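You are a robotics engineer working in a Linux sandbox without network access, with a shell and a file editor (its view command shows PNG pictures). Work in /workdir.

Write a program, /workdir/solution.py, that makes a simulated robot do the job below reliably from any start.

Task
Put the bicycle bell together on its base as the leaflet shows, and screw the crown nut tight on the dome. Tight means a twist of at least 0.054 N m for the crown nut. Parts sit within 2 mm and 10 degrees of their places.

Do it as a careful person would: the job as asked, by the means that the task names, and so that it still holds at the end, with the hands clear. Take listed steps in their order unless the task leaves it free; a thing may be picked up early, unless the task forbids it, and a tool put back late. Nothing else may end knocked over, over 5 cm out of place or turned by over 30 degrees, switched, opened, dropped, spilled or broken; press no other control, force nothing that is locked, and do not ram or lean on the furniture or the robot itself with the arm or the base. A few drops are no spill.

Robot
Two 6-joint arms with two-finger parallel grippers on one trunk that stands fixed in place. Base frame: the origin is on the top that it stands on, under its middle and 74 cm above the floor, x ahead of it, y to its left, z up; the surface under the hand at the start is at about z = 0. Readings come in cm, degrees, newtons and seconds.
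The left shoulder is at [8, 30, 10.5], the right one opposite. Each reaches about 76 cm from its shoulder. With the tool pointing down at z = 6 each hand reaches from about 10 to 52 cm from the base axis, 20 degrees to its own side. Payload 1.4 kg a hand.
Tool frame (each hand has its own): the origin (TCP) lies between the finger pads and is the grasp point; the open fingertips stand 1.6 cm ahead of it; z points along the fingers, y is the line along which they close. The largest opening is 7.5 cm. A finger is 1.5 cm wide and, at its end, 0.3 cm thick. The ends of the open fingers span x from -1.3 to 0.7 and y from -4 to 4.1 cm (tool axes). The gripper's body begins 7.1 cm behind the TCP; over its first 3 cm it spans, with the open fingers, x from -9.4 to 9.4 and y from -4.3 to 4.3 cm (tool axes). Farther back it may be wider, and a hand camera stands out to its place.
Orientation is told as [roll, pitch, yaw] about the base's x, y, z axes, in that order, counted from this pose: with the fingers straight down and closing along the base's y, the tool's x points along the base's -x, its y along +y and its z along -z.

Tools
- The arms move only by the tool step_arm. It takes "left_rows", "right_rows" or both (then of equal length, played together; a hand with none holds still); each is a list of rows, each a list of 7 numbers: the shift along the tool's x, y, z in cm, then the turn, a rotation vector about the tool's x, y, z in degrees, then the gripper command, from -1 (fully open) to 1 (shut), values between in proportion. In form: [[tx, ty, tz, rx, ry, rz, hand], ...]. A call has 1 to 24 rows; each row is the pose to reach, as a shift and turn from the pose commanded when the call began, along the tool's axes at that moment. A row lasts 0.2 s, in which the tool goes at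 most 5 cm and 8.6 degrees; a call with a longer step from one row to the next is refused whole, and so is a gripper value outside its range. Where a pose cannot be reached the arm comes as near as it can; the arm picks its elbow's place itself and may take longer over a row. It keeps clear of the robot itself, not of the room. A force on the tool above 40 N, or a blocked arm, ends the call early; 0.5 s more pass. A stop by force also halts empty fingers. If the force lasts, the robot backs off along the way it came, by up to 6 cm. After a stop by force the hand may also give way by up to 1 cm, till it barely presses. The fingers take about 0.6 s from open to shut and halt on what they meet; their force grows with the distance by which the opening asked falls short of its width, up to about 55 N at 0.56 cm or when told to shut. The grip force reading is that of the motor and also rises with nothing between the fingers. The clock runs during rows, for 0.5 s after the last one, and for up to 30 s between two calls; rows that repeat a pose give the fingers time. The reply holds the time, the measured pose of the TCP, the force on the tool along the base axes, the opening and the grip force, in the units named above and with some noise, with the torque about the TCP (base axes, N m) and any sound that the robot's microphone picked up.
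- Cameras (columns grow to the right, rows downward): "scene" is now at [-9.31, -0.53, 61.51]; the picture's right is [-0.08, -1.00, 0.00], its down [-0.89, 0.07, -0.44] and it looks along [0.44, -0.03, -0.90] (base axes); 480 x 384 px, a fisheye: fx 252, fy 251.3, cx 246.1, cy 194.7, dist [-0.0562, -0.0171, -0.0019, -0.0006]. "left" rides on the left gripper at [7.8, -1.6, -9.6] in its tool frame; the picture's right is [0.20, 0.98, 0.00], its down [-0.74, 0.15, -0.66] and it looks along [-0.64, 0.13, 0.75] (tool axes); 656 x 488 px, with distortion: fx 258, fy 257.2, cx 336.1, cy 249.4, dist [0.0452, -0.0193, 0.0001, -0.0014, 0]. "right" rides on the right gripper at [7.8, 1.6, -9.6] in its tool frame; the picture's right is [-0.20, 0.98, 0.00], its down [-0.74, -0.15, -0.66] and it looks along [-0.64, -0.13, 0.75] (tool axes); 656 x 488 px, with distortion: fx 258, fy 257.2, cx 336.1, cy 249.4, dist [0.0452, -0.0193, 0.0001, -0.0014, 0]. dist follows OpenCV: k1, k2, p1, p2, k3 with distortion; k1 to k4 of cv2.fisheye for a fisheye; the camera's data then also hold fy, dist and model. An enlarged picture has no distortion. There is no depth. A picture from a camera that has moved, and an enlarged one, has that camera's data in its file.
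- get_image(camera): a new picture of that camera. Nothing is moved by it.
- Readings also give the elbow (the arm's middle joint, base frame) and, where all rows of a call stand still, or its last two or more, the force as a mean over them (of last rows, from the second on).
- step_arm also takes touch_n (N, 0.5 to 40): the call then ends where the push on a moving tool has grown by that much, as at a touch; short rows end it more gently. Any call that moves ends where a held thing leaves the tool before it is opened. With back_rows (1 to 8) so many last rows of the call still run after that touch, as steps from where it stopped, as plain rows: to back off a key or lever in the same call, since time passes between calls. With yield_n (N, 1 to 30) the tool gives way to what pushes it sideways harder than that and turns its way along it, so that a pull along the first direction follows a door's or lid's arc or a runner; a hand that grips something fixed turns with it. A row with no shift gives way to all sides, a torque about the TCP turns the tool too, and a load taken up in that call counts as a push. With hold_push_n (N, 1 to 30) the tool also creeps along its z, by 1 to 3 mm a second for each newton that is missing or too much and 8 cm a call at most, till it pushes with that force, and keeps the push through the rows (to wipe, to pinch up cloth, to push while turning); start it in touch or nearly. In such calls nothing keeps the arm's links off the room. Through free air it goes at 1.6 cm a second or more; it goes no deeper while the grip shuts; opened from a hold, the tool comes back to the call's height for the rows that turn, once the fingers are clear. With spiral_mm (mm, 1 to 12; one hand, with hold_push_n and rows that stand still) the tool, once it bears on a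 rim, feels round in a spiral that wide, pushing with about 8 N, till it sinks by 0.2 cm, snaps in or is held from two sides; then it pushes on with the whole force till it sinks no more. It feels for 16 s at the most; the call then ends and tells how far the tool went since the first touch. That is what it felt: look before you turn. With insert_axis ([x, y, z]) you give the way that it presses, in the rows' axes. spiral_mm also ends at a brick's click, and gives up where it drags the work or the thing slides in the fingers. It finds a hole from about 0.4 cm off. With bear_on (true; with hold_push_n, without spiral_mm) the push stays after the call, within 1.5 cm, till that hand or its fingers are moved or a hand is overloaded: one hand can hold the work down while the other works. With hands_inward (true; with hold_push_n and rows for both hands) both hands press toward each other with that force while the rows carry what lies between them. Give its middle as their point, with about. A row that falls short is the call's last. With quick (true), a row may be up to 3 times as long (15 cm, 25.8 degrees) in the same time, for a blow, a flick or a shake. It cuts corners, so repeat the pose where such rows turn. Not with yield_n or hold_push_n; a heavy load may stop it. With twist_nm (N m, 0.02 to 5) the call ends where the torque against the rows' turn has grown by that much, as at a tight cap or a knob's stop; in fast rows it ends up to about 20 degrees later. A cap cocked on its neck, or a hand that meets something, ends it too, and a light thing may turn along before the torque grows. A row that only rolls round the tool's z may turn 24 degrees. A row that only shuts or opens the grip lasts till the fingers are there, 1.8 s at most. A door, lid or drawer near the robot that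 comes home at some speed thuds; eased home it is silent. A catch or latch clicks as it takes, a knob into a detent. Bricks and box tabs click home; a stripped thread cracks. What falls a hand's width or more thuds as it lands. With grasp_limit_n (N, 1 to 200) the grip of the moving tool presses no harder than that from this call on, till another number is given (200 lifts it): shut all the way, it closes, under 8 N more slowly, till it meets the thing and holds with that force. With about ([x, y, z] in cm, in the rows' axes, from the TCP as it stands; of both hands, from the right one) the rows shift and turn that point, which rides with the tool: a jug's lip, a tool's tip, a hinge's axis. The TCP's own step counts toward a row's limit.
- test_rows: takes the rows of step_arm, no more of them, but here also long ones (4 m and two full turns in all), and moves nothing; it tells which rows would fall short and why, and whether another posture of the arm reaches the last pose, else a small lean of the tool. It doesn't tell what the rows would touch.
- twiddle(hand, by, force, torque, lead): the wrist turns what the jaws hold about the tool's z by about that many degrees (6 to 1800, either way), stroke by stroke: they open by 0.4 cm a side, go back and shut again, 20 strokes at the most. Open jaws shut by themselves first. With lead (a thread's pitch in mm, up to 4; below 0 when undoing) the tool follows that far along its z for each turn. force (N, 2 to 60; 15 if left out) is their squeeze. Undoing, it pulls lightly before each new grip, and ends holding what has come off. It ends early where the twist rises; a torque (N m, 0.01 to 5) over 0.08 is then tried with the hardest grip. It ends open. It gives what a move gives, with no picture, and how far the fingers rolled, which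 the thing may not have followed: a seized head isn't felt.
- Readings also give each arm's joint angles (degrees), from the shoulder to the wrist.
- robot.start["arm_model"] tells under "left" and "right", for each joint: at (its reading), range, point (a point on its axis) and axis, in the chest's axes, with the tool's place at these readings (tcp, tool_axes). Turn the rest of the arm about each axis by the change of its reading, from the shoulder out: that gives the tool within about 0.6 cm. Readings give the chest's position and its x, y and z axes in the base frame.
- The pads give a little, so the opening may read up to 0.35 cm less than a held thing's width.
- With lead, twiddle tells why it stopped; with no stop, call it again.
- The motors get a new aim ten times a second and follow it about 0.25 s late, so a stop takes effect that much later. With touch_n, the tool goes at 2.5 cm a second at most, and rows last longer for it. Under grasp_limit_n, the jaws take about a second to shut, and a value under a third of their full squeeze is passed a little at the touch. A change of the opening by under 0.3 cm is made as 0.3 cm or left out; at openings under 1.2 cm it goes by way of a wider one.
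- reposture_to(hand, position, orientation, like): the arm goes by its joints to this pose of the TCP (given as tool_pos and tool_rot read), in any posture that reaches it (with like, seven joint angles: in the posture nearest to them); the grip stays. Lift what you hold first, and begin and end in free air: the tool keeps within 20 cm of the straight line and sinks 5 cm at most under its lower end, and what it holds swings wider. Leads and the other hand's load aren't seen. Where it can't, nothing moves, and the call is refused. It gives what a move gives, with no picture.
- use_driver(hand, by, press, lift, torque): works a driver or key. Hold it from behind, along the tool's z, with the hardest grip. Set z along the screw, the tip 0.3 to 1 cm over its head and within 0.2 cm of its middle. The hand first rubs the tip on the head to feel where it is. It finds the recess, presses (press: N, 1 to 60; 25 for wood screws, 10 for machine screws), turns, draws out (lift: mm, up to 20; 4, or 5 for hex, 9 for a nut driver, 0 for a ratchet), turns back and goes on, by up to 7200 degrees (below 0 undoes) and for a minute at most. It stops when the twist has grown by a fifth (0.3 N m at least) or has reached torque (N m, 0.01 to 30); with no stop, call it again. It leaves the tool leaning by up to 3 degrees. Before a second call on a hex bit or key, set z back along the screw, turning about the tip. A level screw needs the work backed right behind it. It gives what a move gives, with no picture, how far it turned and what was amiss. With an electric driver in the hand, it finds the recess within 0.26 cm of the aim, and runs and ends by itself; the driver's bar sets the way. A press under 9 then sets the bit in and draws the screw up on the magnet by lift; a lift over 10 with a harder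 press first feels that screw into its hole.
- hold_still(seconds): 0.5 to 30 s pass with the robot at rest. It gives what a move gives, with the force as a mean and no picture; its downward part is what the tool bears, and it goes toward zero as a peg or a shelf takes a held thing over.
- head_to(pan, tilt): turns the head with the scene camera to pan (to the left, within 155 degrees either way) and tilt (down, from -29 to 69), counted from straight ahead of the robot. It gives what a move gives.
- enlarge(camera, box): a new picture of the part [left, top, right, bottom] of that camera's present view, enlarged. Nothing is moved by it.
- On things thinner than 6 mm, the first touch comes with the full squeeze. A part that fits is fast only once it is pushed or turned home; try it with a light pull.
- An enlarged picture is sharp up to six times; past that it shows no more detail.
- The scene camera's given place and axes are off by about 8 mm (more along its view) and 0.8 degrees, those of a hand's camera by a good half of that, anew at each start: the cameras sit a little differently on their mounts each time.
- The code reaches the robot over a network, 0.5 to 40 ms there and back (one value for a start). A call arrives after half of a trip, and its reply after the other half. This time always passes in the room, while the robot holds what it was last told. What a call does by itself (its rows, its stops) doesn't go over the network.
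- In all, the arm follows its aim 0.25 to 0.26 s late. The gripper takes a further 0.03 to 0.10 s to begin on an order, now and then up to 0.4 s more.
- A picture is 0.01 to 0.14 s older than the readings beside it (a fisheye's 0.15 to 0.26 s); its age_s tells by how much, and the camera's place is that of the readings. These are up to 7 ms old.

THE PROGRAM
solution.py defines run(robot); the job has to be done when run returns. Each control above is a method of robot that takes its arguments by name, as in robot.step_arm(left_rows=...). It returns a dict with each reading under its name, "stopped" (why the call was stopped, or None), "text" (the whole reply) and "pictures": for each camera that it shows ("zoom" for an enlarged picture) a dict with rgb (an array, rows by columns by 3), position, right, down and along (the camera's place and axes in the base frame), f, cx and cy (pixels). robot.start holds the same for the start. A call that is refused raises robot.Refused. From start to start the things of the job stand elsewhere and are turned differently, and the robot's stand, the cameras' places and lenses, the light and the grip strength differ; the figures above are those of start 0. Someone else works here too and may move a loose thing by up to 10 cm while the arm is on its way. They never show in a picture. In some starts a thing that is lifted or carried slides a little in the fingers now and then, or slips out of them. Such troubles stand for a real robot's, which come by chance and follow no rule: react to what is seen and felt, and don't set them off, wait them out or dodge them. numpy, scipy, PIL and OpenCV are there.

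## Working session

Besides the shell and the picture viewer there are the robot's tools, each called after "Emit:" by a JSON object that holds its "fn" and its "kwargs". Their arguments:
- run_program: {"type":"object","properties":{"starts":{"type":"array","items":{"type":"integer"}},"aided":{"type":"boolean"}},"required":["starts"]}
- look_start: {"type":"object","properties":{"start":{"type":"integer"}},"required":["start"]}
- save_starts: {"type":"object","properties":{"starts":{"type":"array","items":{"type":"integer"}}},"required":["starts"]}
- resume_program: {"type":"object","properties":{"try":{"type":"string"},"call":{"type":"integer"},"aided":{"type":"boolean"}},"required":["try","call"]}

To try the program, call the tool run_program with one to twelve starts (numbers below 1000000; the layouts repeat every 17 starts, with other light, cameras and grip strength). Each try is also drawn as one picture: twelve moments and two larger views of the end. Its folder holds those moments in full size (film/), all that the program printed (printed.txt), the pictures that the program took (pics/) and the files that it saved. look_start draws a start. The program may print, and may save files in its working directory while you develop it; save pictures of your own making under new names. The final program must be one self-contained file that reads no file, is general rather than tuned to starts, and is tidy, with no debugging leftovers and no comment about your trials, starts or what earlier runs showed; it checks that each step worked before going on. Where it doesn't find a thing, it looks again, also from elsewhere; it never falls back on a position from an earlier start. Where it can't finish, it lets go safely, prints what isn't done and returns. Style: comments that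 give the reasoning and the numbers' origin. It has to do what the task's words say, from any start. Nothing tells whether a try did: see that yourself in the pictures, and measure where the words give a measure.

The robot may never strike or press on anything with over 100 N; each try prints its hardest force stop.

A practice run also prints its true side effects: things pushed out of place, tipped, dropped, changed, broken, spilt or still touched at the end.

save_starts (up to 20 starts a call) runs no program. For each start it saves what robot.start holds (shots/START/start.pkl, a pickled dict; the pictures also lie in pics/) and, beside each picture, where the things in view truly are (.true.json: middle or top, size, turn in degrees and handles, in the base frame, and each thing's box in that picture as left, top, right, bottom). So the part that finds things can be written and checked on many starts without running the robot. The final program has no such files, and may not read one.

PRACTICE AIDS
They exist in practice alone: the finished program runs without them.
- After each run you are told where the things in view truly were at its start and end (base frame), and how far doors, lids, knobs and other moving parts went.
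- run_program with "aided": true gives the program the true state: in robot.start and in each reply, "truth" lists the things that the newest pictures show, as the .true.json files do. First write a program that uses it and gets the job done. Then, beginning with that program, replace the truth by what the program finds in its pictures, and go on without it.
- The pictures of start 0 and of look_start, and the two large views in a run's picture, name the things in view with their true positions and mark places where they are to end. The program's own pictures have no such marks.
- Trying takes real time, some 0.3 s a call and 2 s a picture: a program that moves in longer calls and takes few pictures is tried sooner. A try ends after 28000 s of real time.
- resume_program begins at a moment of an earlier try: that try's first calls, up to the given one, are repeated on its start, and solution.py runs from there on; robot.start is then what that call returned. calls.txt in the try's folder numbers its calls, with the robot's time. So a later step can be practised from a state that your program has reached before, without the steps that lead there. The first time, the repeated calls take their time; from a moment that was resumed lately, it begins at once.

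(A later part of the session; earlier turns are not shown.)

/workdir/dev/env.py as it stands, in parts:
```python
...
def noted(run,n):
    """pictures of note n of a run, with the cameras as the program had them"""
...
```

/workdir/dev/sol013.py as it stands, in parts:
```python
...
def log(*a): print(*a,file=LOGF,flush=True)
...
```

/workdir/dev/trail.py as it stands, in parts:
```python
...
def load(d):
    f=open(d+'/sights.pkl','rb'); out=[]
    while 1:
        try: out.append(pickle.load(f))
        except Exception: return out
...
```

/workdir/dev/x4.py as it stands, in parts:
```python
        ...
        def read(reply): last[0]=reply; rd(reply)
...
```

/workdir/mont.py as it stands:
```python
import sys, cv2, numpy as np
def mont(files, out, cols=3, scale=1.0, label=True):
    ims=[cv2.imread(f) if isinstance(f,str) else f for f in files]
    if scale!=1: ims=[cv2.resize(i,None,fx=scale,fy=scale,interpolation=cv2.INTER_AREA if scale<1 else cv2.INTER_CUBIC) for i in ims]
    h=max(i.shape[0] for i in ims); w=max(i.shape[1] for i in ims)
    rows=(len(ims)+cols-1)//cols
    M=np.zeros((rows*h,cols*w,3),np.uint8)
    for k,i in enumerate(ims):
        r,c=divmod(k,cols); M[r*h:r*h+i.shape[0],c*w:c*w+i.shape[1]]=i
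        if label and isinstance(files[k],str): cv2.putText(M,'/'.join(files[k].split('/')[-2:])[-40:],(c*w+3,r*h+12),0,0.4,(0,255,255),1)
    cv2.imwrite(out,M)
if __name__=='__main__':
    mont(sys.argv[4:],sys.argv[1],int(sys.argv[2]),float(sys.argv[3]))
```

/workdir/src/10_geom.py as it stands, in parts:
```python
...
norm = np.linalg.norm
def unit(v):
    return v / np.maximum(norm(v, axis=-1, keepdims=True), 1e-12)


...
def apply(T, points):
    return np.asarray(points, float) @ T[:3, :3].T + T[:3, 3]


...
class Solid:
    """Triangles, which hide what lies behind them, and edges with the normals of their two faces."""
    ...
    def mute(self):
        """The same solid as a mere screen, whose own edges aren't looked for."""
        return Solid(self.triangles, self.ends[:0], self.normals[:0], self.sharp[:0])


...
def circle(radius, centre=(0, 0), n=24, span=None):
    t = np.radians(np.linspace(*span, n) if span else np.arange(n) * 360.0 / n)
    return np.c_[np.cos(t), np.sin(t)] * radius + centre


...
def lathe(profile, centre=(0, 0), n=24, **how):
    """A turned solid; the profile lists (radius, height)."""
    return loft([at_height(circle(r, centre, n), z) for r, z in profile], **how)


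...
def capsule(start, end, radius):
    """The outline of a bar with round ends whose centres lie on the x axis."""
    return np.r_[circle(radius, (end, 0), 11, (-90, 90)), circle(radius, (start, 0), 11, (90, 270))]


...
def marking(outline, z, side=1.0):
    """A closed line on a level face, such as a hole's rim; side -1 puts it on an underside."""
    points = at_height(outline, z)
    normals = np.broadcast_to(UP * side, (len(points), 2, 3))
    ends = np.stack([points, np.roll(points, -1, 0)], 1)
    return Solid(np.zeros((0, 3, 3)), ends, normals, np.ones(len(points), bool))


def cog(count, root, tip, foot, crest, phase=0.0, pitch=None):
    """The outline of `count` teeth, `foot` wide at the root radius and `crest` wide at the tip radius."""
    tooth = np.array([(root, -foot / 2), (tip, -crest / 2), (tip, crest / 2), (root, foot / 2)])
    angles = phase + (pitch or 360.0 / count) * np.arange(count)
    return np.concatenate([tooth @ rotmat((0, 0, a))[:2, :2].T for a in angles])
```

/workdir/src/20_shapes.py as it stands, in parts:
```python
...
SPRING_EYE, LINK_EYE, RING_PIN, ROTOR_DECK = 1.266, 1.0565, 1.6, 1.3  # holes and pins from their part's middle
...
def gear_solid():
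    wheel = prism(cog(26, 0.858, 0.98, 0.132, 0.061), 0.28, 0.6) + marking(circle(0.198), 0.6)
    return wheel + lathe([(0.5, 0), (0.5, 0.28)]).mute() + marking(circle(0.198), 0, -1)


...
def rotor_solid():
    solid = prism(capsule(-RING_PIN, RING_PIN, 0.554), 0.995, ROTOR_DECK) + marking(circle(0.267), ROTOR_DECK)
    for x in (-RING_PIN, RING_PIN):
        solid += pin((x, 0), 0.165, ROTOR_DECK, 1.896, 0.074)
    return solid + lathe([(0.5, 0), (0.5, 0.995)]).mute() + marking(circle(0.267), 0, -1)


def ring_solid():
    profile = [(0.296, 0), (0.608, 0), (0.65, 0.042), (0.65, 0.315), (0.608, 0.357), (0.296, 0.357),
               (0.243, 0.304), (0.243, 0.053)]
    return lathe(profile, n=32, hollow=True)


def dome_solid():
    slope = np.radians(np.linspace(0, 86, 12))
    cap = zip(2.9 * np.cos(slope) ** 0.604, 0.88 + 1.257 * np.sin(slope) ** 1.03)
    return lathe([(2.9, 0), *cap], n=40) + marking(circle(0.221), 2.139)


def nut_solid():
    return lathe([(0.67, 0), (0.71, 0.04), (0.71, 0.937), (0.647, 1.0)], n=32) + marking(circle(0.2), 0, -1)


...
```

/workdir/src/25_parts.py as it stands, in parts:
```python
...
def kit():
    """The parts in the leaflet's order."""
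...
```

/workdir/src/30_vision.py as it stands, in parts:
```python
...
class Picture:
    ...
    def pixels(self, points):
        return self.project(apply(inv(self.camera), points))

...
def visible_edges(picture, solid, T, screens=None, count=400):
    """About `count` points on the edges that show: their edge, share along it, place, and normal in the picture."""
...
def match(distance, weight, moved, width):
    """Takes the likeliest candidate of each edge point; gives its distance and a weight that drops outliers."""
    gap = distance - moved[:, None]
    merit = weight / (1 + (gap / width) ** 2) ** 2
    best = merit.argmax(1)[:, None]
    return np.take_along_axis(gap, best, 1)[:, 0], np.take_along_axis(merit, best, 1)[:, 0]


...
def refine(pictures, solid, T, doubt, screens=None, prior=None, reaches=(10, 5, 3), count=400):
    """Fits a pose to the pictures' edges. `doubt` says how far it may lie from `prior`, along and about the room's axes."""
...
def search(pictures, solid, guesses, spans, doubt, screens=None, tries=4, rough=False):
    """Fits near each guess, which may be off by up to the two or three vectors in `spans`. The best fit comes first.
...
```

```bash
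cd /workdir && cat dev/lg.sh; python3 - <<'E'
import glob,re
import numpy as np
rows={}
for d in sorted(glob.glob('runs/020_start*')):
    L=open(d+'/log.txt').read().split('\n'); name=None
    for i,l in enumerate(L):
        if l.startswith('PLAN'): name=' '.join(l.split()[1:3]) if 'ring' not in l or 'spring' in l else 'ring'; plan=l; ex=[]; got=False
        if re.match(r'#\d+ .* part ',l): ex.append(l[l.rfind('['):])
        if l.startswith('grasped'): got=True; g=l
        if l.startswith('   at') and name and got:
            got=False; m=re.search(r'in hand (\[[^\]]*\])',l)
            z=[float(e.strip('[]').split()[2]) for e in ex]
            rows.setdefault(name,[]).append(f"{d[-3:]} {'L' if 'left' in plan else 'R'} z-fits {z} -> in hand {' '.join(m.group(1).split())}")
for k,v in rows.items():
    print(k); print('\n'.join('  '+x for x in v[:11]))
E
```

```text
#!/bin/bash
# compact log: lg.sh run [from-pattern] [lines]
grep -v -e "^still" -e "^best seat 0.03" runs/$1/log.txt | awk '!(/ base (left|right) / && $7>0.62) && !(/check base/ && $7>0.6)' | sed -E 's/([0-9]\.[0-9]{2})[0-9]{4,}/\1/g; s/ +/ /g; s/\[ /[/g; s/ \]/]/g; s/ c[0-9]+ / /' | cut -c1-${W:-190} | sed -n "/${2:-.}/,\$p" | head -${3:-80}
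thumb lever
  119 L z-fits [0.03, 0.05, 0.02, 0.05] -> in hand [-0.06 0.01 0.06 0.19 0.35 0.33]
  120 L z-fits [0.01, 0.08, 0.05, 0.05] -> in hand [-0.05 0.04 0.06 -0.18 0.06 1.13]
  121 L z-fits [0.04, 0.05, 0.05, 0.1] -> in hand [-0.09 -0.01 0.06 0.48 0.12 -0.34]
  122 L z-fits [0.11, 0.04, 0.09] -> in hand [-0.04 -0.01 0.02 -0.04 0.39 0.11]
  122 R z-fits [] -> in hand [-0. 0.01 0.01 0. -0.33 0.04]
  123 L z-fits [-0.02, 0.05, 0.05] -> in hand [-0.02 -0.04 0.12 0.3 0.17 -0.44]
  124 R z-fits [0.16, 0.09, 0.01] -> in hand [ 0.01 -0.05 0.01 -0.3 -0.71 -0.23]
  125 R z-fits [0.15, 0.09, 0.02] -> in hand [-0. -0. 0.04 3.55 -0.17 0.27]
  126 L z-fits [0.14, 0.1, 0.08] -> in hand [-0.09 0.02 0.05 0.56 0.18 0.77]
  128 R z-fits [0.03, 0.04, 0.0] -> in hand [ 0. -0.01 0.01 -0.22 0.03 -0.02]
  130 L z-fits [0.21, 0.08, 0.07] -> in hand [-0.08 -0.03 0.09 0.19 0.29 -0.45]
lever spring
  119 R z-fits [0.1, 0.05, 0.0] -> in hand [-0.1 0.02 0.08 2.15 3.2 -0.11]
  120 R z-fits [0.11, 0.08, 0.05] -> in hand [-0.05 -0.02 0.11 -2.29 0.26 -0.2 ]
  121 L z-fits [0.03, 0.15, -0.09, -0.0, 0.01, 0.18] -> in hand [ 0.27 -0.02 -0.19 -7.78 -0.3 1.97]
  121 L z-fits [0.05, -0.02, -0.04] -> in hand [-0.05 -0.01 0.15 -5.96 0.49 0.02]
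  122 L z-fits [0.09, 0.1, -0.01] -> in hand [-0.11 0. 0.07 -1.12 -0.04 -0.82]
  123 L z-fits [0.17, 0.04, 0.02] -> in hand [-0. -0.03 0.02 -4.77 2.11 0.22]
  125 R z-fits [0.13, 0.1, 0.02, 0.03] -> in hand [-0.02 -0.01 0.13 -5.66 -0.03 -0.65]
  125 L z-fits [0.07, 0.05, 0.02, -0.02, -0.21, -0.02, 0.02] -> in hand [-0.01 0.05 0.3 18.88 0.41 0.25]
  125 L z-fits [0.09, 0.02, 0.01] -> in hand [-0.05 -0. 0.13 2.43 0.39 -0.17]
  126 L z-fits [0.44, 0.28, 0.14] -> in hand [ 0.01 -0.03 0.05 -4.13 -1.42 0.77]
  130 R z-fits [0.03, 0.13, -0.01, 0.0] -> in hand [ -0.24 0.01 0.31 -11.4 -1.4 -4.52]
double gear
  119 R z-fits [-0.14, 0.02, -0.0, 0.02, -0.03] -> in hand [-0.09 -0.01 0.31 1.19 0.64 -0.03]
  120 R z-fits [0.02, 0.05, 0.08] -> in hand [-0.17 0.01 0.17 0.25 0.28 0.02]
  121 R z-fits [0.24, 0.14, 0.13] -> in hand [-0.17 -0. 0.27 -0.32 -0.02 0.08]
  121 R z-fits [0.04, 0.03, 0.03] -> in hand [-0.2 0.01 0.24 1.59 1.06 0.16]
  121 R z-fits [0.07, 0.06, 0.05, 0.07] -> in hand [-0.14 0.01 0.23 1.23 0.29 0.08]
  121 R z-fits [-0.04, 0.06, 0.04] -> in hand [-0.22 0. 0.23 0.03 0.88 0.1 ]
  121 R z-fits [-0.0, 0.02, 0.04] -> in hand [-0.12 0.01 0.21 1.49 0.56 -0.02]
  122 R z-fits [-0.13, 0.03, -0.03, -0.03, 0.04] -> in hand [-0.17 -0. 0.04 -0.4 1.13 -0.19]
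  123 R z-fits [-0.09, -0.1, -0.07, -0.02] -> in hand [-0.18 -0.01 0.08 -1.95 1.4 -0.28]
  125 R z-fits [-0.07, 0.02, 0.0] -> in hand [-0.19 0. 0.27 -0.3 0.94 -0. ]
  126 L z-fits [-0.05, 0.01, 0.02] -> in hand [-0.14 -0. 0.23 0.9 0.37 0.01]
keeper link
  119 R z-fits [0.05, 0.08, 0.0] -> in hand [ 0.04 0.01 0.2 0.06 0.12 -0.23]
  120 R z-fits [0.1, 0.1, 0.06, 0.06] -> in hand [-0.01 -0.04 0.06 -0.39 -0.13 -0. ]
  120 R z-fits [0.19, 0.14, 0.02] -> in hand [-0.01 -0.01 0.04 -0.27 -0.27 -0.48]
  121 R z-fits [0.21, 0.07, 0.06] -> in hand [-0.16 0.01 -0.01 -0.57 0.04 -0.87]
  122 R z-fits [0.02, 0.05, 0.07, 0.06, 0.04] -> in hand [-0. 0.01 0.14 -0.64 -0.53 -0.44]
  125 R z-fits [0.16, 0.04, 0.06] -> in hand [-0.01 -0.07 0. -0.81 0.08 0.08]
  126 L z-fits [0.08, 0.03, 0.04, 0.02] -> in hand [ 0.01 -0.03 0.07 0.41 -0.26 -0.36]
  130 L z-fits [0.06, 0.05, -0.01] -> in hand [ 0.01 0.03 0.03 0.39 -0.08 0.27]
  132 L z-fits [0.21, 0.08, 0.06, 0.04] -> in hand [ 0.01 0.03 0.04 -0.07 -0.12 -0.97]
rotor arm
  119 L z-fits [0.02, 0.07, 0.02, 0.02] -> in hand [-0.08 -0.02 0.11 -0.5 0.19 -0.29]
  120 R z-fits [0.13, 0.05, 0.04] -> in hand [ 0.04 0.01 0.09 0.51 0.22 -0.01]
  121 R z-fits [0.1, 0.04, 0.04] -> in hand [-0.08 0.02 0.09 0.5 0.27 -0.22]
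  122 R z-fits [0.06, 0.04, 0.04] -> in hand [ 0.01 0. 0.13 -0.15 0.16 -0.22]
  125 R z-fits [0.1, 0.03, 0.04] -> in hand [ 0.01 0.01 0.09 0.39 0.04 -0.08]
  132 L z-fits [0.37, 0.18, 0.11] -> in hand [-0.12 -0.01 0.07 -0.2 -0.23 -0.17]
ring
  119 R z-fits [-0.01, -0.01, -0.05] -> in hand [ 0.07 0. -0.11 -0.32 -0.04 -0.1 ]
  119 R z-fits [0.12, 0.07, 0.06] -> in hand [ 0. 0. 0.01 -0.16 -0.1 0.11]
  120 R z-fits [0.16, 0.05, 0.05] -> in hand [-0.01 0. 0. -0.11 0.22 0.16]
  120 R z-fits [0.11, 0.05, 0.04] -> in hand [-0.02 0.01 -0.03 -0.22 0.07 0.12]
  121 R z-fits [0.15, 0.04, 0.04] -> in hand [ 0.03 0. 0.01 0.07 -0.14 0.07]
  121 R z-fits [0.14, 0.04, 0.07] -> in hand [-0.01 0.01 -0.02 0.12 0.28 0.17]
  122 R z-fits [0.17, 0.11, 0.07] -> in hand [-0.03 -0. 0.04 0.12 0.16 0.12]
  122 R z-fits [0.17, 0.11, 0.08, 0.07] -> in hand [-0.01 0. 0.01 0.22 -0.04 0.16]
  125 R z-fits [0.15, 0.06, 0.04] -> in hand [-0.06 0.01 -0.04 0.04 0.26 0.11]
  125 R z-fits [0.15, 0.1, -0.0] -> in hand [ 0.01 0. -0.04 -1.39 0.15 0. ]
  132 L z-fits [0.5, 0.23, 0.14] -> in hand [-0.05 -0.01 0.1 0.01 0.05 0.98]
bell dome
  119 R z-fits [0.29, 0.12, 0.06] -> in hand [-0.01 0.01 -0.07 0.24 0.57 -0.49]
  120 R z-fits [0.11, 0.1, 0.07] -> in hand [-0.1 -0.01 -0.02 -0.29 0.13 0. ]
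  121 R z-fits [0.13, 0.07, 0.09] -> in hand [-0.04 -0. -0.44 0.09 -3.4 0.15]
  122 R z-fits [0.18, 0.11, 0.09] -> in hand [-0.05 0. 0.03 0.21 0.3 0.06]
  125 R z-fits [0.14, 0.09, 0.09] -> in hand [-0. 0. 0.03 0.11 0.03 0.04]
  132 R z-fits [0.18, 0.1, 0.08] -> in hand [-0.01 0. 0. -0.28 -0.69 0.98]
crown nut
  119 R z-fits [-0.12, -0.07, -0.11, -0.09, -0.1] -> in hand [-0.1 0.03 0.18 1.35 0.71 -0.01]
  120 L z-fits [0.02, 0.14, -0.06, -0.07, -0.08, -0.11, -0.1, -0.06, -0.11, -0.11] -> in hand [-0.1 0.01 0.14 0.49 0.42 0.05]
  120 R z-fits [] -> in hand [ 0.03 0.01 0.04 0.59 -0.09 0.04]
  121 R z-fits [-0.18, -0.03, 0.02, -0.02, -0.02] -> in hand [-0.17 0.01 0.21 0.48 0.02 0.07]
  121 R z-fits [] -> in hand [-0.02 0.01 0.03 0.25 0.11 -0.09]
  122 L z-fits [-0.1, 0.03, -0.05, -0.02, -0.03, -0.03] -> in hand [-0.14 -0.02 0.21 -0.7 0.14 0.25]
  122 R z-fits [] -> in hand [-0.06 0. 0.07 0.22 1.8 -0.01]
  125 R z-fits [-0.19, -0.05, -0.08] -> in hand [-0.13 0.02 0.16 0.46 0.86 0.08]
  132 R z-fits [-0.18, -0.05, -0.05] -> in hand [-0.19 -0.01 0.25 -0.1 0.08 -0.08]
```

```bash
cd /workdir && grep -h "part double gear" runs/020_start119/log.txt runs/020_start121/log.txt runs/020_start133/log.txt | cut -c1-60 | head -40; grep -n "gear" runs/020_start133/log.txt | grep "inspect\|PLAN" | cut -c1-150; cat dev/tools.py | head -60
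```

```text
#89 t248 c53 part double gear sup 0.89 n 300 [ 0.16 -0.1  -0
#90 t250 c54 part double gear sup 0.89 n 296 [-0.01  0.03  0
#91 t257 c54 part double gear sup 0.88 n 302 [ 0.02 -0.   -0
#92 t264 c54 part double gear sup 0.90 n 293 [ 0.06 -0.02  0
#93 t270 c54 part double gear sup 0.89 n 299 [-0.   -0.02 -0
#129 t513 c89 part double gear sup 0.85 n 299 [ 0.08 -0.35  
#130 t515 c89 part double gear sup 0.85 n 292 [-0.09  0.04  
#131 t519 c89 part double gear sup 0.83 n 291 [-0.03  0.05  
#206 t701 c105 part double gear sup 0.85 n 298 [-0.09 -0.24 
#207 t704 c105 part double gear sup 0.85 n 292 [-0.05 -0.05 
#208 t706 c105 part double gear sup 0.85 n 291 [-0.03 -0.01 
#213 t730 c112 part double gear sup 0.86 n 300 [-0.01 -0.14 
#214 t731 c112 part double gear sup 0.85 n 292 [-0.06 -0.01 
#215 t738 c112 part double gear sup 0.83 n 293 [ 0.04  0.   
#294 t924 c126 part double gear sup 0.86 n 301 [-0.   -0.37 
#295 t927 c127 part double gear sup 0.89 n 289 [-0.01  0.07 
#296 t934 c127 part double gear sup 0.86 n 291 [ 0.02  0.09 
#297 t937 c127 part double gear sup 0.86 n 293 [-0.01  0.05 
#378 t1126 c143 part double gear sup 0.86 n 299 [ 0.36 -0.22
#379 t1128 c143 part double gear sup 0.84 n 292 [-0.08 -0.02
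#380 t1135 c143 part double gear sup 0.83 n 294 [-0.06  0.03
#456 t1318 c158 part double gear sup 0.87 n 300 [ 0.03 -0.19
#457 t1321 c159 part double gear sup 0.87 n 293 [-0.03  0.01
#458 t1324 c159 part double gear sup 0.84 n 291 [ 0.04  0.08
#92 t288 c54 part double gear sup 0.87 n 297 [ 0.15  0.26 -0
#93 t295 c54 part double gear sup 0.88 n 288 [ 0.06 -0.1  -0
#94 t302 c54 part double gear sup 0.17 n 282 [-0.11 -0.26 -0
#98 t318 c61 part double gear sup 0.82 n 294 [ 0.23  0.02 -0
#99 t321 c61 part double gear sup 0.80 n 295 [ 0.12  0.02 -0
#100 t327 c61 part double gear sup 0.80 n 289 [ 0.05  0.04 -
#101 t334 c61 part double gear sup 0.80 n 287 [ 0.    0.04 -
#102 t341 c61 part double gear sup 0.80 n 289 [ 0.04  0.03 -
#194 t687 c137 part double gear sup 0.83 n 298 [ 0.17  0.12 
#195 t690 c137 part double gear sup 0.83 n 288 [ 0.14 -0.02 
#196 t697 c137 part double gear sup 0.84 n 286 [ 0.03  0.07 
#197 t703 c137 part double gear sup 0.83 n 285 [ 0.03  0.05 
#198 t710 c137 part double gear sup 0.83 n 291 [ 0.04 -0.09 
#199 t717 c137 part double gear sup 0.83 n 287 [ 0.1  -0.01 
#200 t724 c137 part double gear sup 0.83 n 282 [-0.03  0.1  
#201 t730 c138 part double gear sup 0.82 n 289 [ 0.08 -0.1  
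148:#91 t282 c53 inspect double gear 1.68 t0 sup 0.85 n 301 [-0.03 -0.23 -0.12  0.01 -0.01  6.26]
149:PLAN double gear left 3.16 [32.27 21.31  1.53] t0 [ 0. -0.  6.] [  0.   0. -98.] [0.   0.   0.25]
163:#97 t315 c60 inspect double gear 1.58 t0 sup 0.82 n 294 [-0.08  0.19 -0.46  0.05  0.    1.23]
164:PLAN double gear left 3.16 [32.5  19.7   0.93] t0 [ 0. -0. 70.] [  0.   0. -98.] [0.   0.   0.25]
222:#135 t410 c70 inspect double gear 1.36 t174 sup 0.83 n 235 [   0.22    0.03    0.73 -174.29  -19.15    5.89]
235:#141 t440 c79 inspect double gear 1.43 t6 sup 0.82 n 225 [-0.43  0.05  0.09  4.72  3.66 12.5 ]
248:#147 t466 c89 inspect double gear 0.34 t0 sup 0.52 n 111 [-0.13 -0.77 -0.03 -0.   -0.    5.6 ]
249:#148 t483 c97 inspect double gear 0.00 t0 sup 0.00 n 0 [-17.86  58.97   7.17   0.     0.    -0.69]
251:#150 t490 c100 inspect double gear 0.91 t174 sup 0.74 n 195 [   0.35   -1.58    0.03 -176.07    2.02    6.39]
255:PLAN double gear left -12.77 [33.38  6.43  7.99] t174 [ -3.  -9. -70.] TURN [-0.03  0.    0.57]
285:#171 t556 c115 inspect double gear 0.00 t0 sup 0.00 n 0 [-0.29  1.37 -0.04  0.    0.   -0.69]
286:#172 t573 c122 inspect double gear 0.00 t0 sup 0.00 n 0 [  0.43 -42.71   7.17   0.     0.    -0.69]
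288:#174 t583 c124 inspect double gear -0.16 t90 sup 0.30 n 155 [   0.61    0.      0.81 -107.1   -26.86  103.4 ]
290:#176 t594 c125 inspect double gear 0.03 t90 sup 0.42 n 157 [ -0.09  -0.47   1.03 -68.27  59.79  22.23]
292:#178 t598 c127 inspect double gear -0.50 t90 sup 0.22 n 155 [   0.34   -0.39    1.45   80.81   84.44 -114.48]
294:#180 t603 c128 inspect double gear 0.20 t91 sup 0.99 n 12 [  2.04   1.69   0.86 -39.84  81.79  -8.09]
295:#181 t615 c129 inspect double gear 0.00 t0 sup 0.00 n 0 [ 38.42 -27.82   7.18   0.     0.    -0.69]
297:#183 t628 c130 inspect double gear 0.00 t0 sup 0.00 n 0 [ 2.5  -0.03  3.6   0.    0.   -0.69]
299:#185 t639 c131 inspect double gear 0.00 t0 sup 0.00 n 0 [-2.5   0.03  3.6   0.    0.   -0.69]
307:#193 t682 c136 inspect double gear 1.55 t0 sup 0.81 n 297 [ 0.01 -0.14 -0.34  0.    0.    3.46]
308:PLAN double gear left 3.15 [23.06 40.13  0.03] t0 [0. 0. 3.] [  0.   0. -98.] [0.   0.   0.25]
363:#230 t799 c145 inspect double gear 1.43 t6 sup 0.83 n 224 [-0.07  0.24 -0.2   3.99  4.48 -0.7 ]
376:#236 t827 c154 inspect double gear 0.00 t0 sup 0.00 n 0 [-0.2   0.96  0.58  0.    0.   -0.69]
377:#237 t843 c162 inspect double gear 0.00 t0 sup 0.00 n 0 [-17.89  58.62   7.17   0.     0.    -0.69]
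379:#239 t850 c164 inspect double gear 0.01 t90 sup 0.41 n 145 [ -0.12  -0.46   1.02 -68.07  60.01  21.92]
381:#241 t855 c165 inspect double gear 1.43 t6 sup 0.86 n 166 [ 0.23 -1.57 -0.79  3.25  4.45 -0.48]
385:PLAN double gear left 2.83 [33.32  6.5   7.12] t6 [ -3.  -5. -69.] [  0. -10. -84.] [0.02 0.   0.33]
437:#284 t965 c190 inspect double gear 1.44 t6 sup 0.83 n 223 [-0.07  0.24 -0.2   4.11  4.09 -0.57]
import numpy as np, cv2, pickle, json
def load(n):
    if n.endswith('.png'): n=n[:-4]
    import os
    if os.path.exists(n+'.pkl'): p=pickle.load(open(n+'.pkl','rb'))
    else: p={k:(np.array(v) if isinstance(v,list) else v) for k,v in json.load(open(n+'.json')).items()}
    p['rgb']=cv2.imread(n+'.png')[:,:,::-1].copy(); return p
def ray(p,uv):
    K=np.array([[p['f'],0,p['cx']],[0,p.get('fy',p['f']),p['cy']],[0,0,1.]]); uv=np.array(uv,float).reshape(-1,1,2)
    if p.get('model')=='fisheye': x=cv2.fisheye.undistortPoints(uv,K,np.array(p['dist'],float))[:,0]
    else: x=cv2.undistortPoints(uv,K,np.array(p.get('dist',np.zeros(5)),float))[:,0]
    d=x[:,:1]*p['right']+x[:,1:]*p['down']+p['along']; return d/np.linalg.norm(d,axis=1)[:,None]
def onz(p,uv,z):
    d=ray(p,uv); return p['position']+d*((z-p['position'][2])/d[:,2:])
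def tri(obs):
    A=np.zeros((3,3));b=np.zeros(3)
    for p,uv in obs:
        d=ray(p,uv)[0];M=np.eye(3)-np.outer(d,d);A+=M;b+=M@p['position']
    return np.linalg.solve(A,b)
```

```bash
cd /workdir && cat > dev/h1.py <<'E'
exec(open('/workdir/dev/env.py').read())
P=kit(); g=P[2]; out=[]
for run,n in(('runs/020_start119',92),('runs/020_start133',101),('runs/020_start133',198)):
    pics,T,T0=noted(run,n); p=pics[0]; c=p.pixels(apply(T,g.middle)).astype(int); r=170
    im=np.clip((p.rgb/255)**.8*255,0,255).astype(np.uint8)[:,:,::-1].copy(); im=cv2.resize(im,None,fx=2,fy=2,interpolation=cv2.INTER_CUBIC)
    for u in np.round((p.pixels(apply(T,visible_edges(p,g.solid,T,None,600)[2]))+.5)*2-.5).astype(int): im[u[1],u[0]]=(0,0,255)
    im=np.pad(im,((400,400),(400,400),(0,0))); out.append(im[400+2*c[1]-280:400+2*c[1]+280,400+2*c[0]-280:400+2*c[0]+280])
cv2.imwrite('v.png',np.hstack(out))
E
python3 dev/h1.py
```

```text
(no output)
```

View /workdir/v.png

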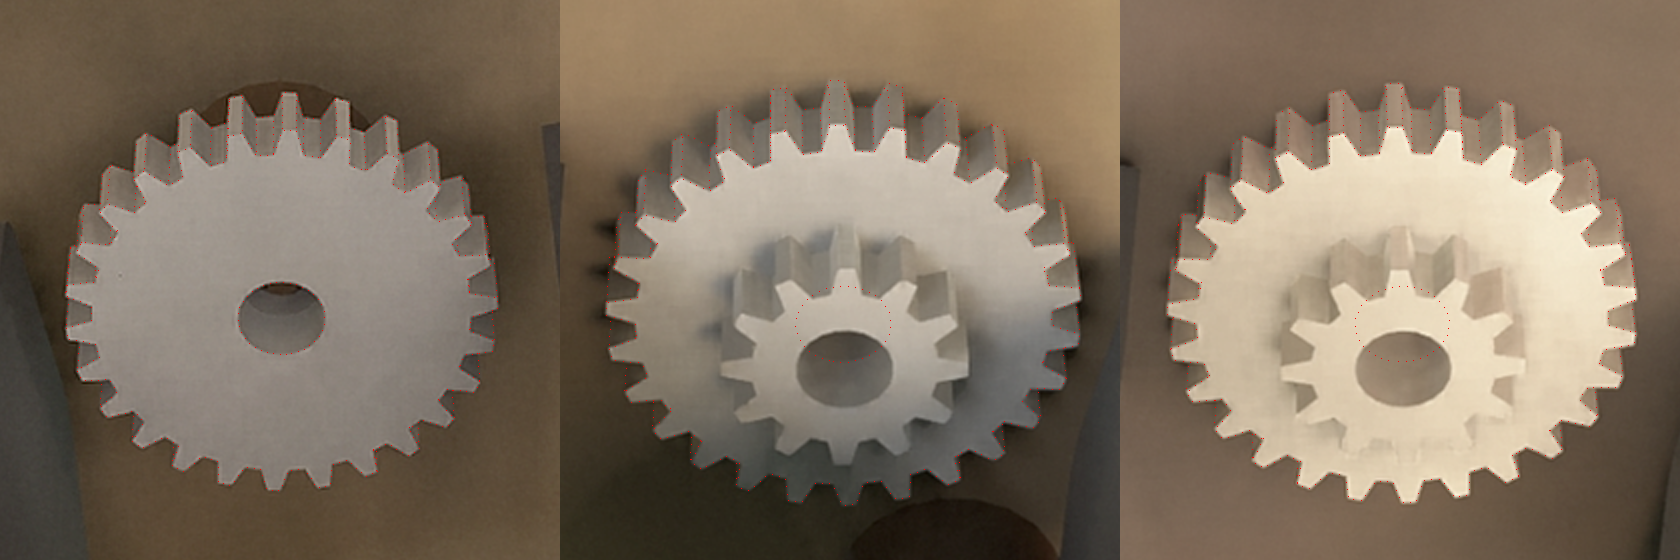

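```bash
cd /workdir && for d in runs/020_start*; do echo "== $d $(grep -c . $d/log.txt)"; grep -h "TURN\|^lay down\|left the\|^TROUBLE" $d/log.txt | sed -E 's/([0-9]\.[0-9]{2})[0-9]{4,}/\1/g; s/ +/ /g' | cut -c1-130 | uniq | head -12; done
```

```text
== runs/020_start119 568
TROUBLE lever spring the right hand has no free way
TROUBLE double gear the double gear doesn't sit in its place
TROUBLE keeper link the right hand has no free way
== runs/020_start120 872
TROUBLE keeper link the keeper link doesn't go on
lay down keeper link [23.82 14.04 1.79] 0.0
PLAN bell dome right -10.1 [ 33.84 -24.06 1.76] t162 [ 3. 27. 57.] TURN [0.18 0. 0.73]
TROUBLE bell dome the bell dome isn't where it was seen
TROUBLE crown nut the fingers don't get around the crown nut
TROUBLE crown nut the nut doesn't take the thread
== runs/020_start121 1734
TROUBLE lever spring the lever spring can't go in as it is held
lay down lever spring [19.65 0.01 2.06] 8.53e-07
TROUBLE lever spring the lever spring isn't where it was seen
PLAN lever spring right 0.86 [10.97 2.25 0.03] t0 [ -0. -15. 173.] TURN [0.03 0. 0.18]
TROUBLE lever spring the right hand has no free way
PLAN lever spring right 0.92 [11.21 3.48 0.03] t1 [ -0. -14. 172.] TURN [-0.25 0. 0.13]
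TROUBLE lever spring the fingers don't get around the lever spring
TROUBLE lever spring the right hand has no free way
PLAN lever spring right 0.99 [11.48 3.61 0.03] t0 [ -0. -15. 172.] TURN [0.03 0. 0.18]
TROUBLE lever spring the right hand has no free way
PLAN lever spring right 0.99 [11.28 2.41 0.02] t0 [ -0. -15. 173.] TURN [0.03 0. 0.18]
TROUBLE lever spring the right hand has no free way
== runs/020_start122 761
TROUBLE lever spring the lever spring isn't where it was seen
TROUBLE lever spring no hand can take the lever spring as it lies
TROUBLE lever spring the left hand has no free way
TROUBLE crown nut the nut doesn't take the thread
TROUBLE crown nut the left hand was stopped on its way
== runs/020_start123 268
TROUBLE double gear the double gear doesn't sit in its place
TROUBLE keeper link the right hand was stopped on its way
TROUBLE keeper link the fingers don't get around the keeper link
TROUBLE keeper link the right hand was stopped on its way
== runs/020_start124 281
TROUBLE lever spring the fingers don't get around the lever spring
TROUBLE lever spring the right hand was stopped on its way
TROUBLE lever spring no hand can take the lever spring as it lies
TROUBLE lever spring the lever spring isn't where it was seen
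PLAN lever spring right -11.64 [ 33.43 -29.84 2.53] t133 [ 2. -17. -92.] TURN [0. 0.06 0.2 ]
TROUBLE lever spring the lever spring isn't where it was seen
== runs/020_start125 606
TROUBLE lever spring the lever spring can't go in as it is held
lay down lever spring [26. 8.01 1.82] 0.0
TROUBLE lever spring the lever spring can't go in as it is held
lay down lever spring [26.21 8.16 1.84] 0.0
TROUBLE lever spring the lever spring can't go in as it is held
TROUBLE double gear the double gear doesn't sit in its place
== runs/020_start126 298
TROUBLE rotor arm the rotor arm isn't to be found
== runs/020_start128 273
TROUBLE lever spring the right hand was stopped on its way
TROUBLE lever spring no hand can take the lever spring as it lies
TROUBLE lever spring the right hand was stopped on its way
== runs/020_start130 589
TROUBLE lever spring the lever spring can't go in as it is held
lay down lever spring [17.73 -4.14 1.87] 0.0
TROUBLE lever spring the lever spring can't go in as it is held
lay down lever spring [18.11 -3.98 1.86] 8.53e-07
TROUBLE lever spring the lever spring can't go in as it is held
lay down lever spring [17.76 -3.86 1.89] 8.53e-07
TROUBLE lever spring the lever spring can't go in as it is held
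stopped ['time_s: 710.8', "left joints allow a turn about the tool's z of: [220.0, -20.0]", 'stopped in row 5 (left hand): the hel
TROUBLE keeper link the keeper link has slipped out
TROUBLE keeper link no hand can take the keeper link as it lies
TROUBLE keeper link the right camera doesn't find the base where it was
TROUBLE keeper link no hand can take the keeper link as it lies
== runs/020_start132 918
PLAN crown nut left -2.97 [44.74 7.89 0.74] t90 [ -6. -15. 0.] TURN [-0.24 0. 0.49]
lay down crown nut [26.92 4.77 5.26] 20.02
PLAN crown nut left 1.23 [27.82 4.11 0.94] t0 [ 0. 10. -167.] TURN [-0.07 0. 0.18]
TROUBLE crown nut the fingers don't get around the crown nut
PLAN crown nut left 1.23 [27.91 4.1 0.9 ] t0 [ 0. -10. -125.] TURN [0.07 0. 0.18]
TROUBLE crown nut the fingers don't get around the crown nut
PLAN crown nut right 1.23 [29.19 3.5 0.92] t0 [ 0. 10. 133.] TURN [-0.07 0. 0.18]
lay down crown nut [20.17 0.15 2.11] 8.53e-07
stopped ['time_s: 1158.2', "right joints allow a turn about the tool's z of: [100.0, -140.0]", 'stopped in row 21 (right hand): th
TROUBLE crown nut the right hand was stopped on its way
PLAN crown nut right -1.06 [21.65 1.85 0.73] t90 [ -7. -35. 39.] TURN [-0.2 0. 0.41]
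lay down crown nut [25.08 4.33 2.8 ] 18.17
== runs/020_start133 441
TROUBLE lever spring the fingers missed the lever spring
TROUBLE double gear the double gear isn't where it was seen
TROUBLE double gear the double gear doesn't sit in its place
TROUBLE double gear no hand can take the double gear as it lies
PLAN double gear left -12.77 [33.38 6.43 7.99] t174 [ -3. -9. -70.] TURN [-0.03 0. 0.57]
lay down double gear [18.8 12.02 4.43] 109.53
TROUBLE double gear the left hand has no free way
lay down double gear [18.8 12.02 4.43] 109.53
TROUBLE double gear the double gear doesn't sit in its place
TROUBLE double gear no hand can take the double gear as it lies
TROUBLE double gear the double gear doesn't sit in its place
TROUBLE double gear no hand can take the double gear as it lies
```

```bash
cd /workdir && cat > dev/h2.py <<'E'
exec(open('/workdir/dev/env.py').read())
import re
P={p.name:p for p in kit()}; rows={}
def scaled(part,s):
    S=np.diag([s,s,1,1.]); so=part.solid; return Solid(apply(S,so.triangles),apply(S,so.ends),so.normals,so.sharp)
data=[]
for run in ['runs/020_start119','runs/020_start120','runs/020_start122','runs/020_start125','runs/020_start132']:
    cnt={}
    for l in open(run+'/log.txt'):
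        m=re.match(r'#(\d+) .* watch (.*) sup (\S+) n (\d+)',l)
        if m and float(m[3])>.68 and int(m[4])>200 and os.path.exists(f'{run}/n{int(m[1]):03d}.pkl') and cnt.get(m[2],0)<3:
            cnt[m[2]]=cnt.get(m[2],0)+1; pics,T,T0=noted(run,int(m[1])); part=P[m[2]]
            # depth by the near camera alone against depth by the far camera with the near one's ray
            k=np.argmin([norm(p.camera[:3,3]-T[:3,3]) for p in pics]); near,far=pics[k],pics[1-k]; ray=apply(T,part.middle)-near.camera[:3,3]
            f1=refine([near],part.solid,T,(1,1,1,1,1,2),reaches=(4,3,3))
            f2=refine([far],part.solid,T,(.3,.3,.3,.2,.2,.2),reaches=(4,3,3))
            a,b=apply(f1.T,part.middle),apply(f2.T,part.middle); u,v=unit(a-near.camera[:3,3]),unit(b-far.camera[:3,3])
            t=np.linalg.lstsq(np.c_[u,-v],far.camera[:3,3]-near.camera[:3,3],rcond=None)[0]
            rows.setdefault(m[2],[]).append(100*(t[0]/norm(a-near.camera[:3,3])-1))
for k,v in rows.items(): print(k,np.round(np.median(v),2),np.round(v,1))
E
time python3 dev/h2.py
```

```text
thumb lever -0.23 [-0.4 -0.  -0.1 -0.2 -1.3 -0.3  0.2 -0.5 -0.4 -0.   0.  -1.   0.1]
lever spring -0.01 [ 0.5  0.5 -0.  -0.4 -0.1 -0.3  0.7  0.6  0.6 -0.3 -0.4 -0.1  0.9]
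double gear -1.71 [-1.9 -1.6 -1.6 -1.9 -1.8 -1.9 -1.8 -1.8 -1.6 -1.3 -0.9 -1.7]
keeper link -0.15 [-0.3  0.1 -0.1 -0.1  0.   0.   0.  -0.2  0.1 -0.2 -0.2 -0.2 -0.3]
rotor arm -0.57 [-0.9 -0.9 -0.6 -0.7 -0.6 -0.2 -0.7 -0.6 -0.5 -0.5 -0.5 -0.5 -0.4 -0.5]
first striker ring 0.21 [ 0.2  0.5  0.2 -0.   0.1  0.2  0.7]
second striker ring 0.41 [0.4 0.3 0.5 0.4 0.6 0.4 0.4 0.3 0.7 0.5]
bell dome 0.43 [ 0.4  0.6  0.4  0.4 -0.   0.5  0.7]
crown nut -2.5 [-2.7 -2.6 -2.4 -2.8 -2.4 -2.4 -2.4 -2.5 -2.6 -2.5 -2.9 -2.9 -2.2 -0.2 -2.3]
real	1m1.381s
user	0m54.110s
sys	0m2.613s
```

```bash
cd /workdir && python3 - <<'E'
import json
for x in json.load(open('shots/12/pics/000_scene.true.json'))['things']: print(x['name'],x['size'])
E
cp -r src dev/src_020 && python3 - <<'E'
import re
f='/workdir/src/20_shapes.py'; s=open(f).read()
s=s.replace("cog(26, 0.858, 0.98, 0.132, 0.061), 0.28, 0.6) + marking(circle(0.198), 0.6)","cog(26, 0.843, 0.963, 0.13, 0.06), 0.28, 0.6) + marking(circle(0.195), 0.6)")
s=s.replace("lathe([(0.5, 0), (0.5, 0.28)]).mute() + marking(circle(0.198), 0, -1)","lathe([(0.45, 0), (0.45, 0.28)]).mute() + marking(circle(0.195), 0, -1)")
s=s.replace("lathe([(0.67, 0), (0.71, 0.04), (0.71, 0.937), (0.647, 1.0)], n=32)","lathe([(0.653, 0), (0.692, 0.04), (0.692, 0.937), (0.631, 1.0)], n=32)")
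s=s.replace("capsule(-RING_PIN, RING_PIN, 0.554)","capsule(-RING_PIN, RING_PIN, 0.548)")
s=s.replace("""[(0.296, 0), (0.608, 0), (0.65, 0.042), (0.65, 0.315), (0.608, 0.357), (0.296, 0.357),""","""[(0.296, 0), (0.61, 0), (0.652, 0.042), (0.652, 0.315), (0.61, 0.357), (0.296, 0.357),""")
s=s.replace("zip(2.9 * np.cos(slope)","zip(2.912 * np.cos(slope)").replace("lathe([(2.9, 0), *cap]","lathe([(2.912, 0), *cap]")
open(f,'w').write(s)
E
python3 dev/h2.py
```

```text
thumb lever [2.7, 4.6, 1.0]
lever spring [3.2, 0.7, 0.6]
rotor arm [4.3, 1.1, 1.9]
bell dome [5.8, 5.8, 2.2]
crown nut [1.4, 1.4, 1.0]
bell leaflet [42.0, 19.3, 26.5]
bell base [11.2, 7.6, 9.5]
bell board [33.0, 20.0, 2.0]
thumb lever -0.23 [-0.4 -0.  -0.1 -0.2 -1.3 -0.3  0.2 -0.5 -0.4 -0.   0.  -1.   0.1]
lever spring -0.01 [ 0.5  0.5 -0.  -0.4 -0.1 -0.3  0.7  0.6  0.6 -0.3 -0.4 -0.1  0.9]
double gear -0.08 [-0.2  0.   0.1 -0.2 -0.2 -0.4 -0.1 -0.1  0.   0.3  0.9 -0. ]
keeper link -0.15 [-0.3  0.1 -0.1 -0.1  0.   0.   0.  -0.2  0.1 -0.2 -0.2 -0.2 -0.3]
rotor arm -0.04 [-0.3 -0.4 -0.1 -0.2 -0.   0.3 -0.2 -0.1  0.1  0.  -0.   0.   0.1  0.1]
first striker ring 0.02 [ 0.   0.2 -0.1 -0.3 -0.1  0.1  0.5]
second striker ring 0.17 [0.1 0.  0.3 0.2 0.5 0.1 0.1 0.  0.5 0.2]
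bell dome 0.03 [ 0.   0.2  0.  -0.  -0.4  0.1  0.2]
crown nut -0.48 [-0.7 -0.7 -0.4 -1.1 -0.6 -0.4 -0.4 -0.4 -0.6 -0.5 -0.9 -0.8 -0.2  0.8 -0.3]
```

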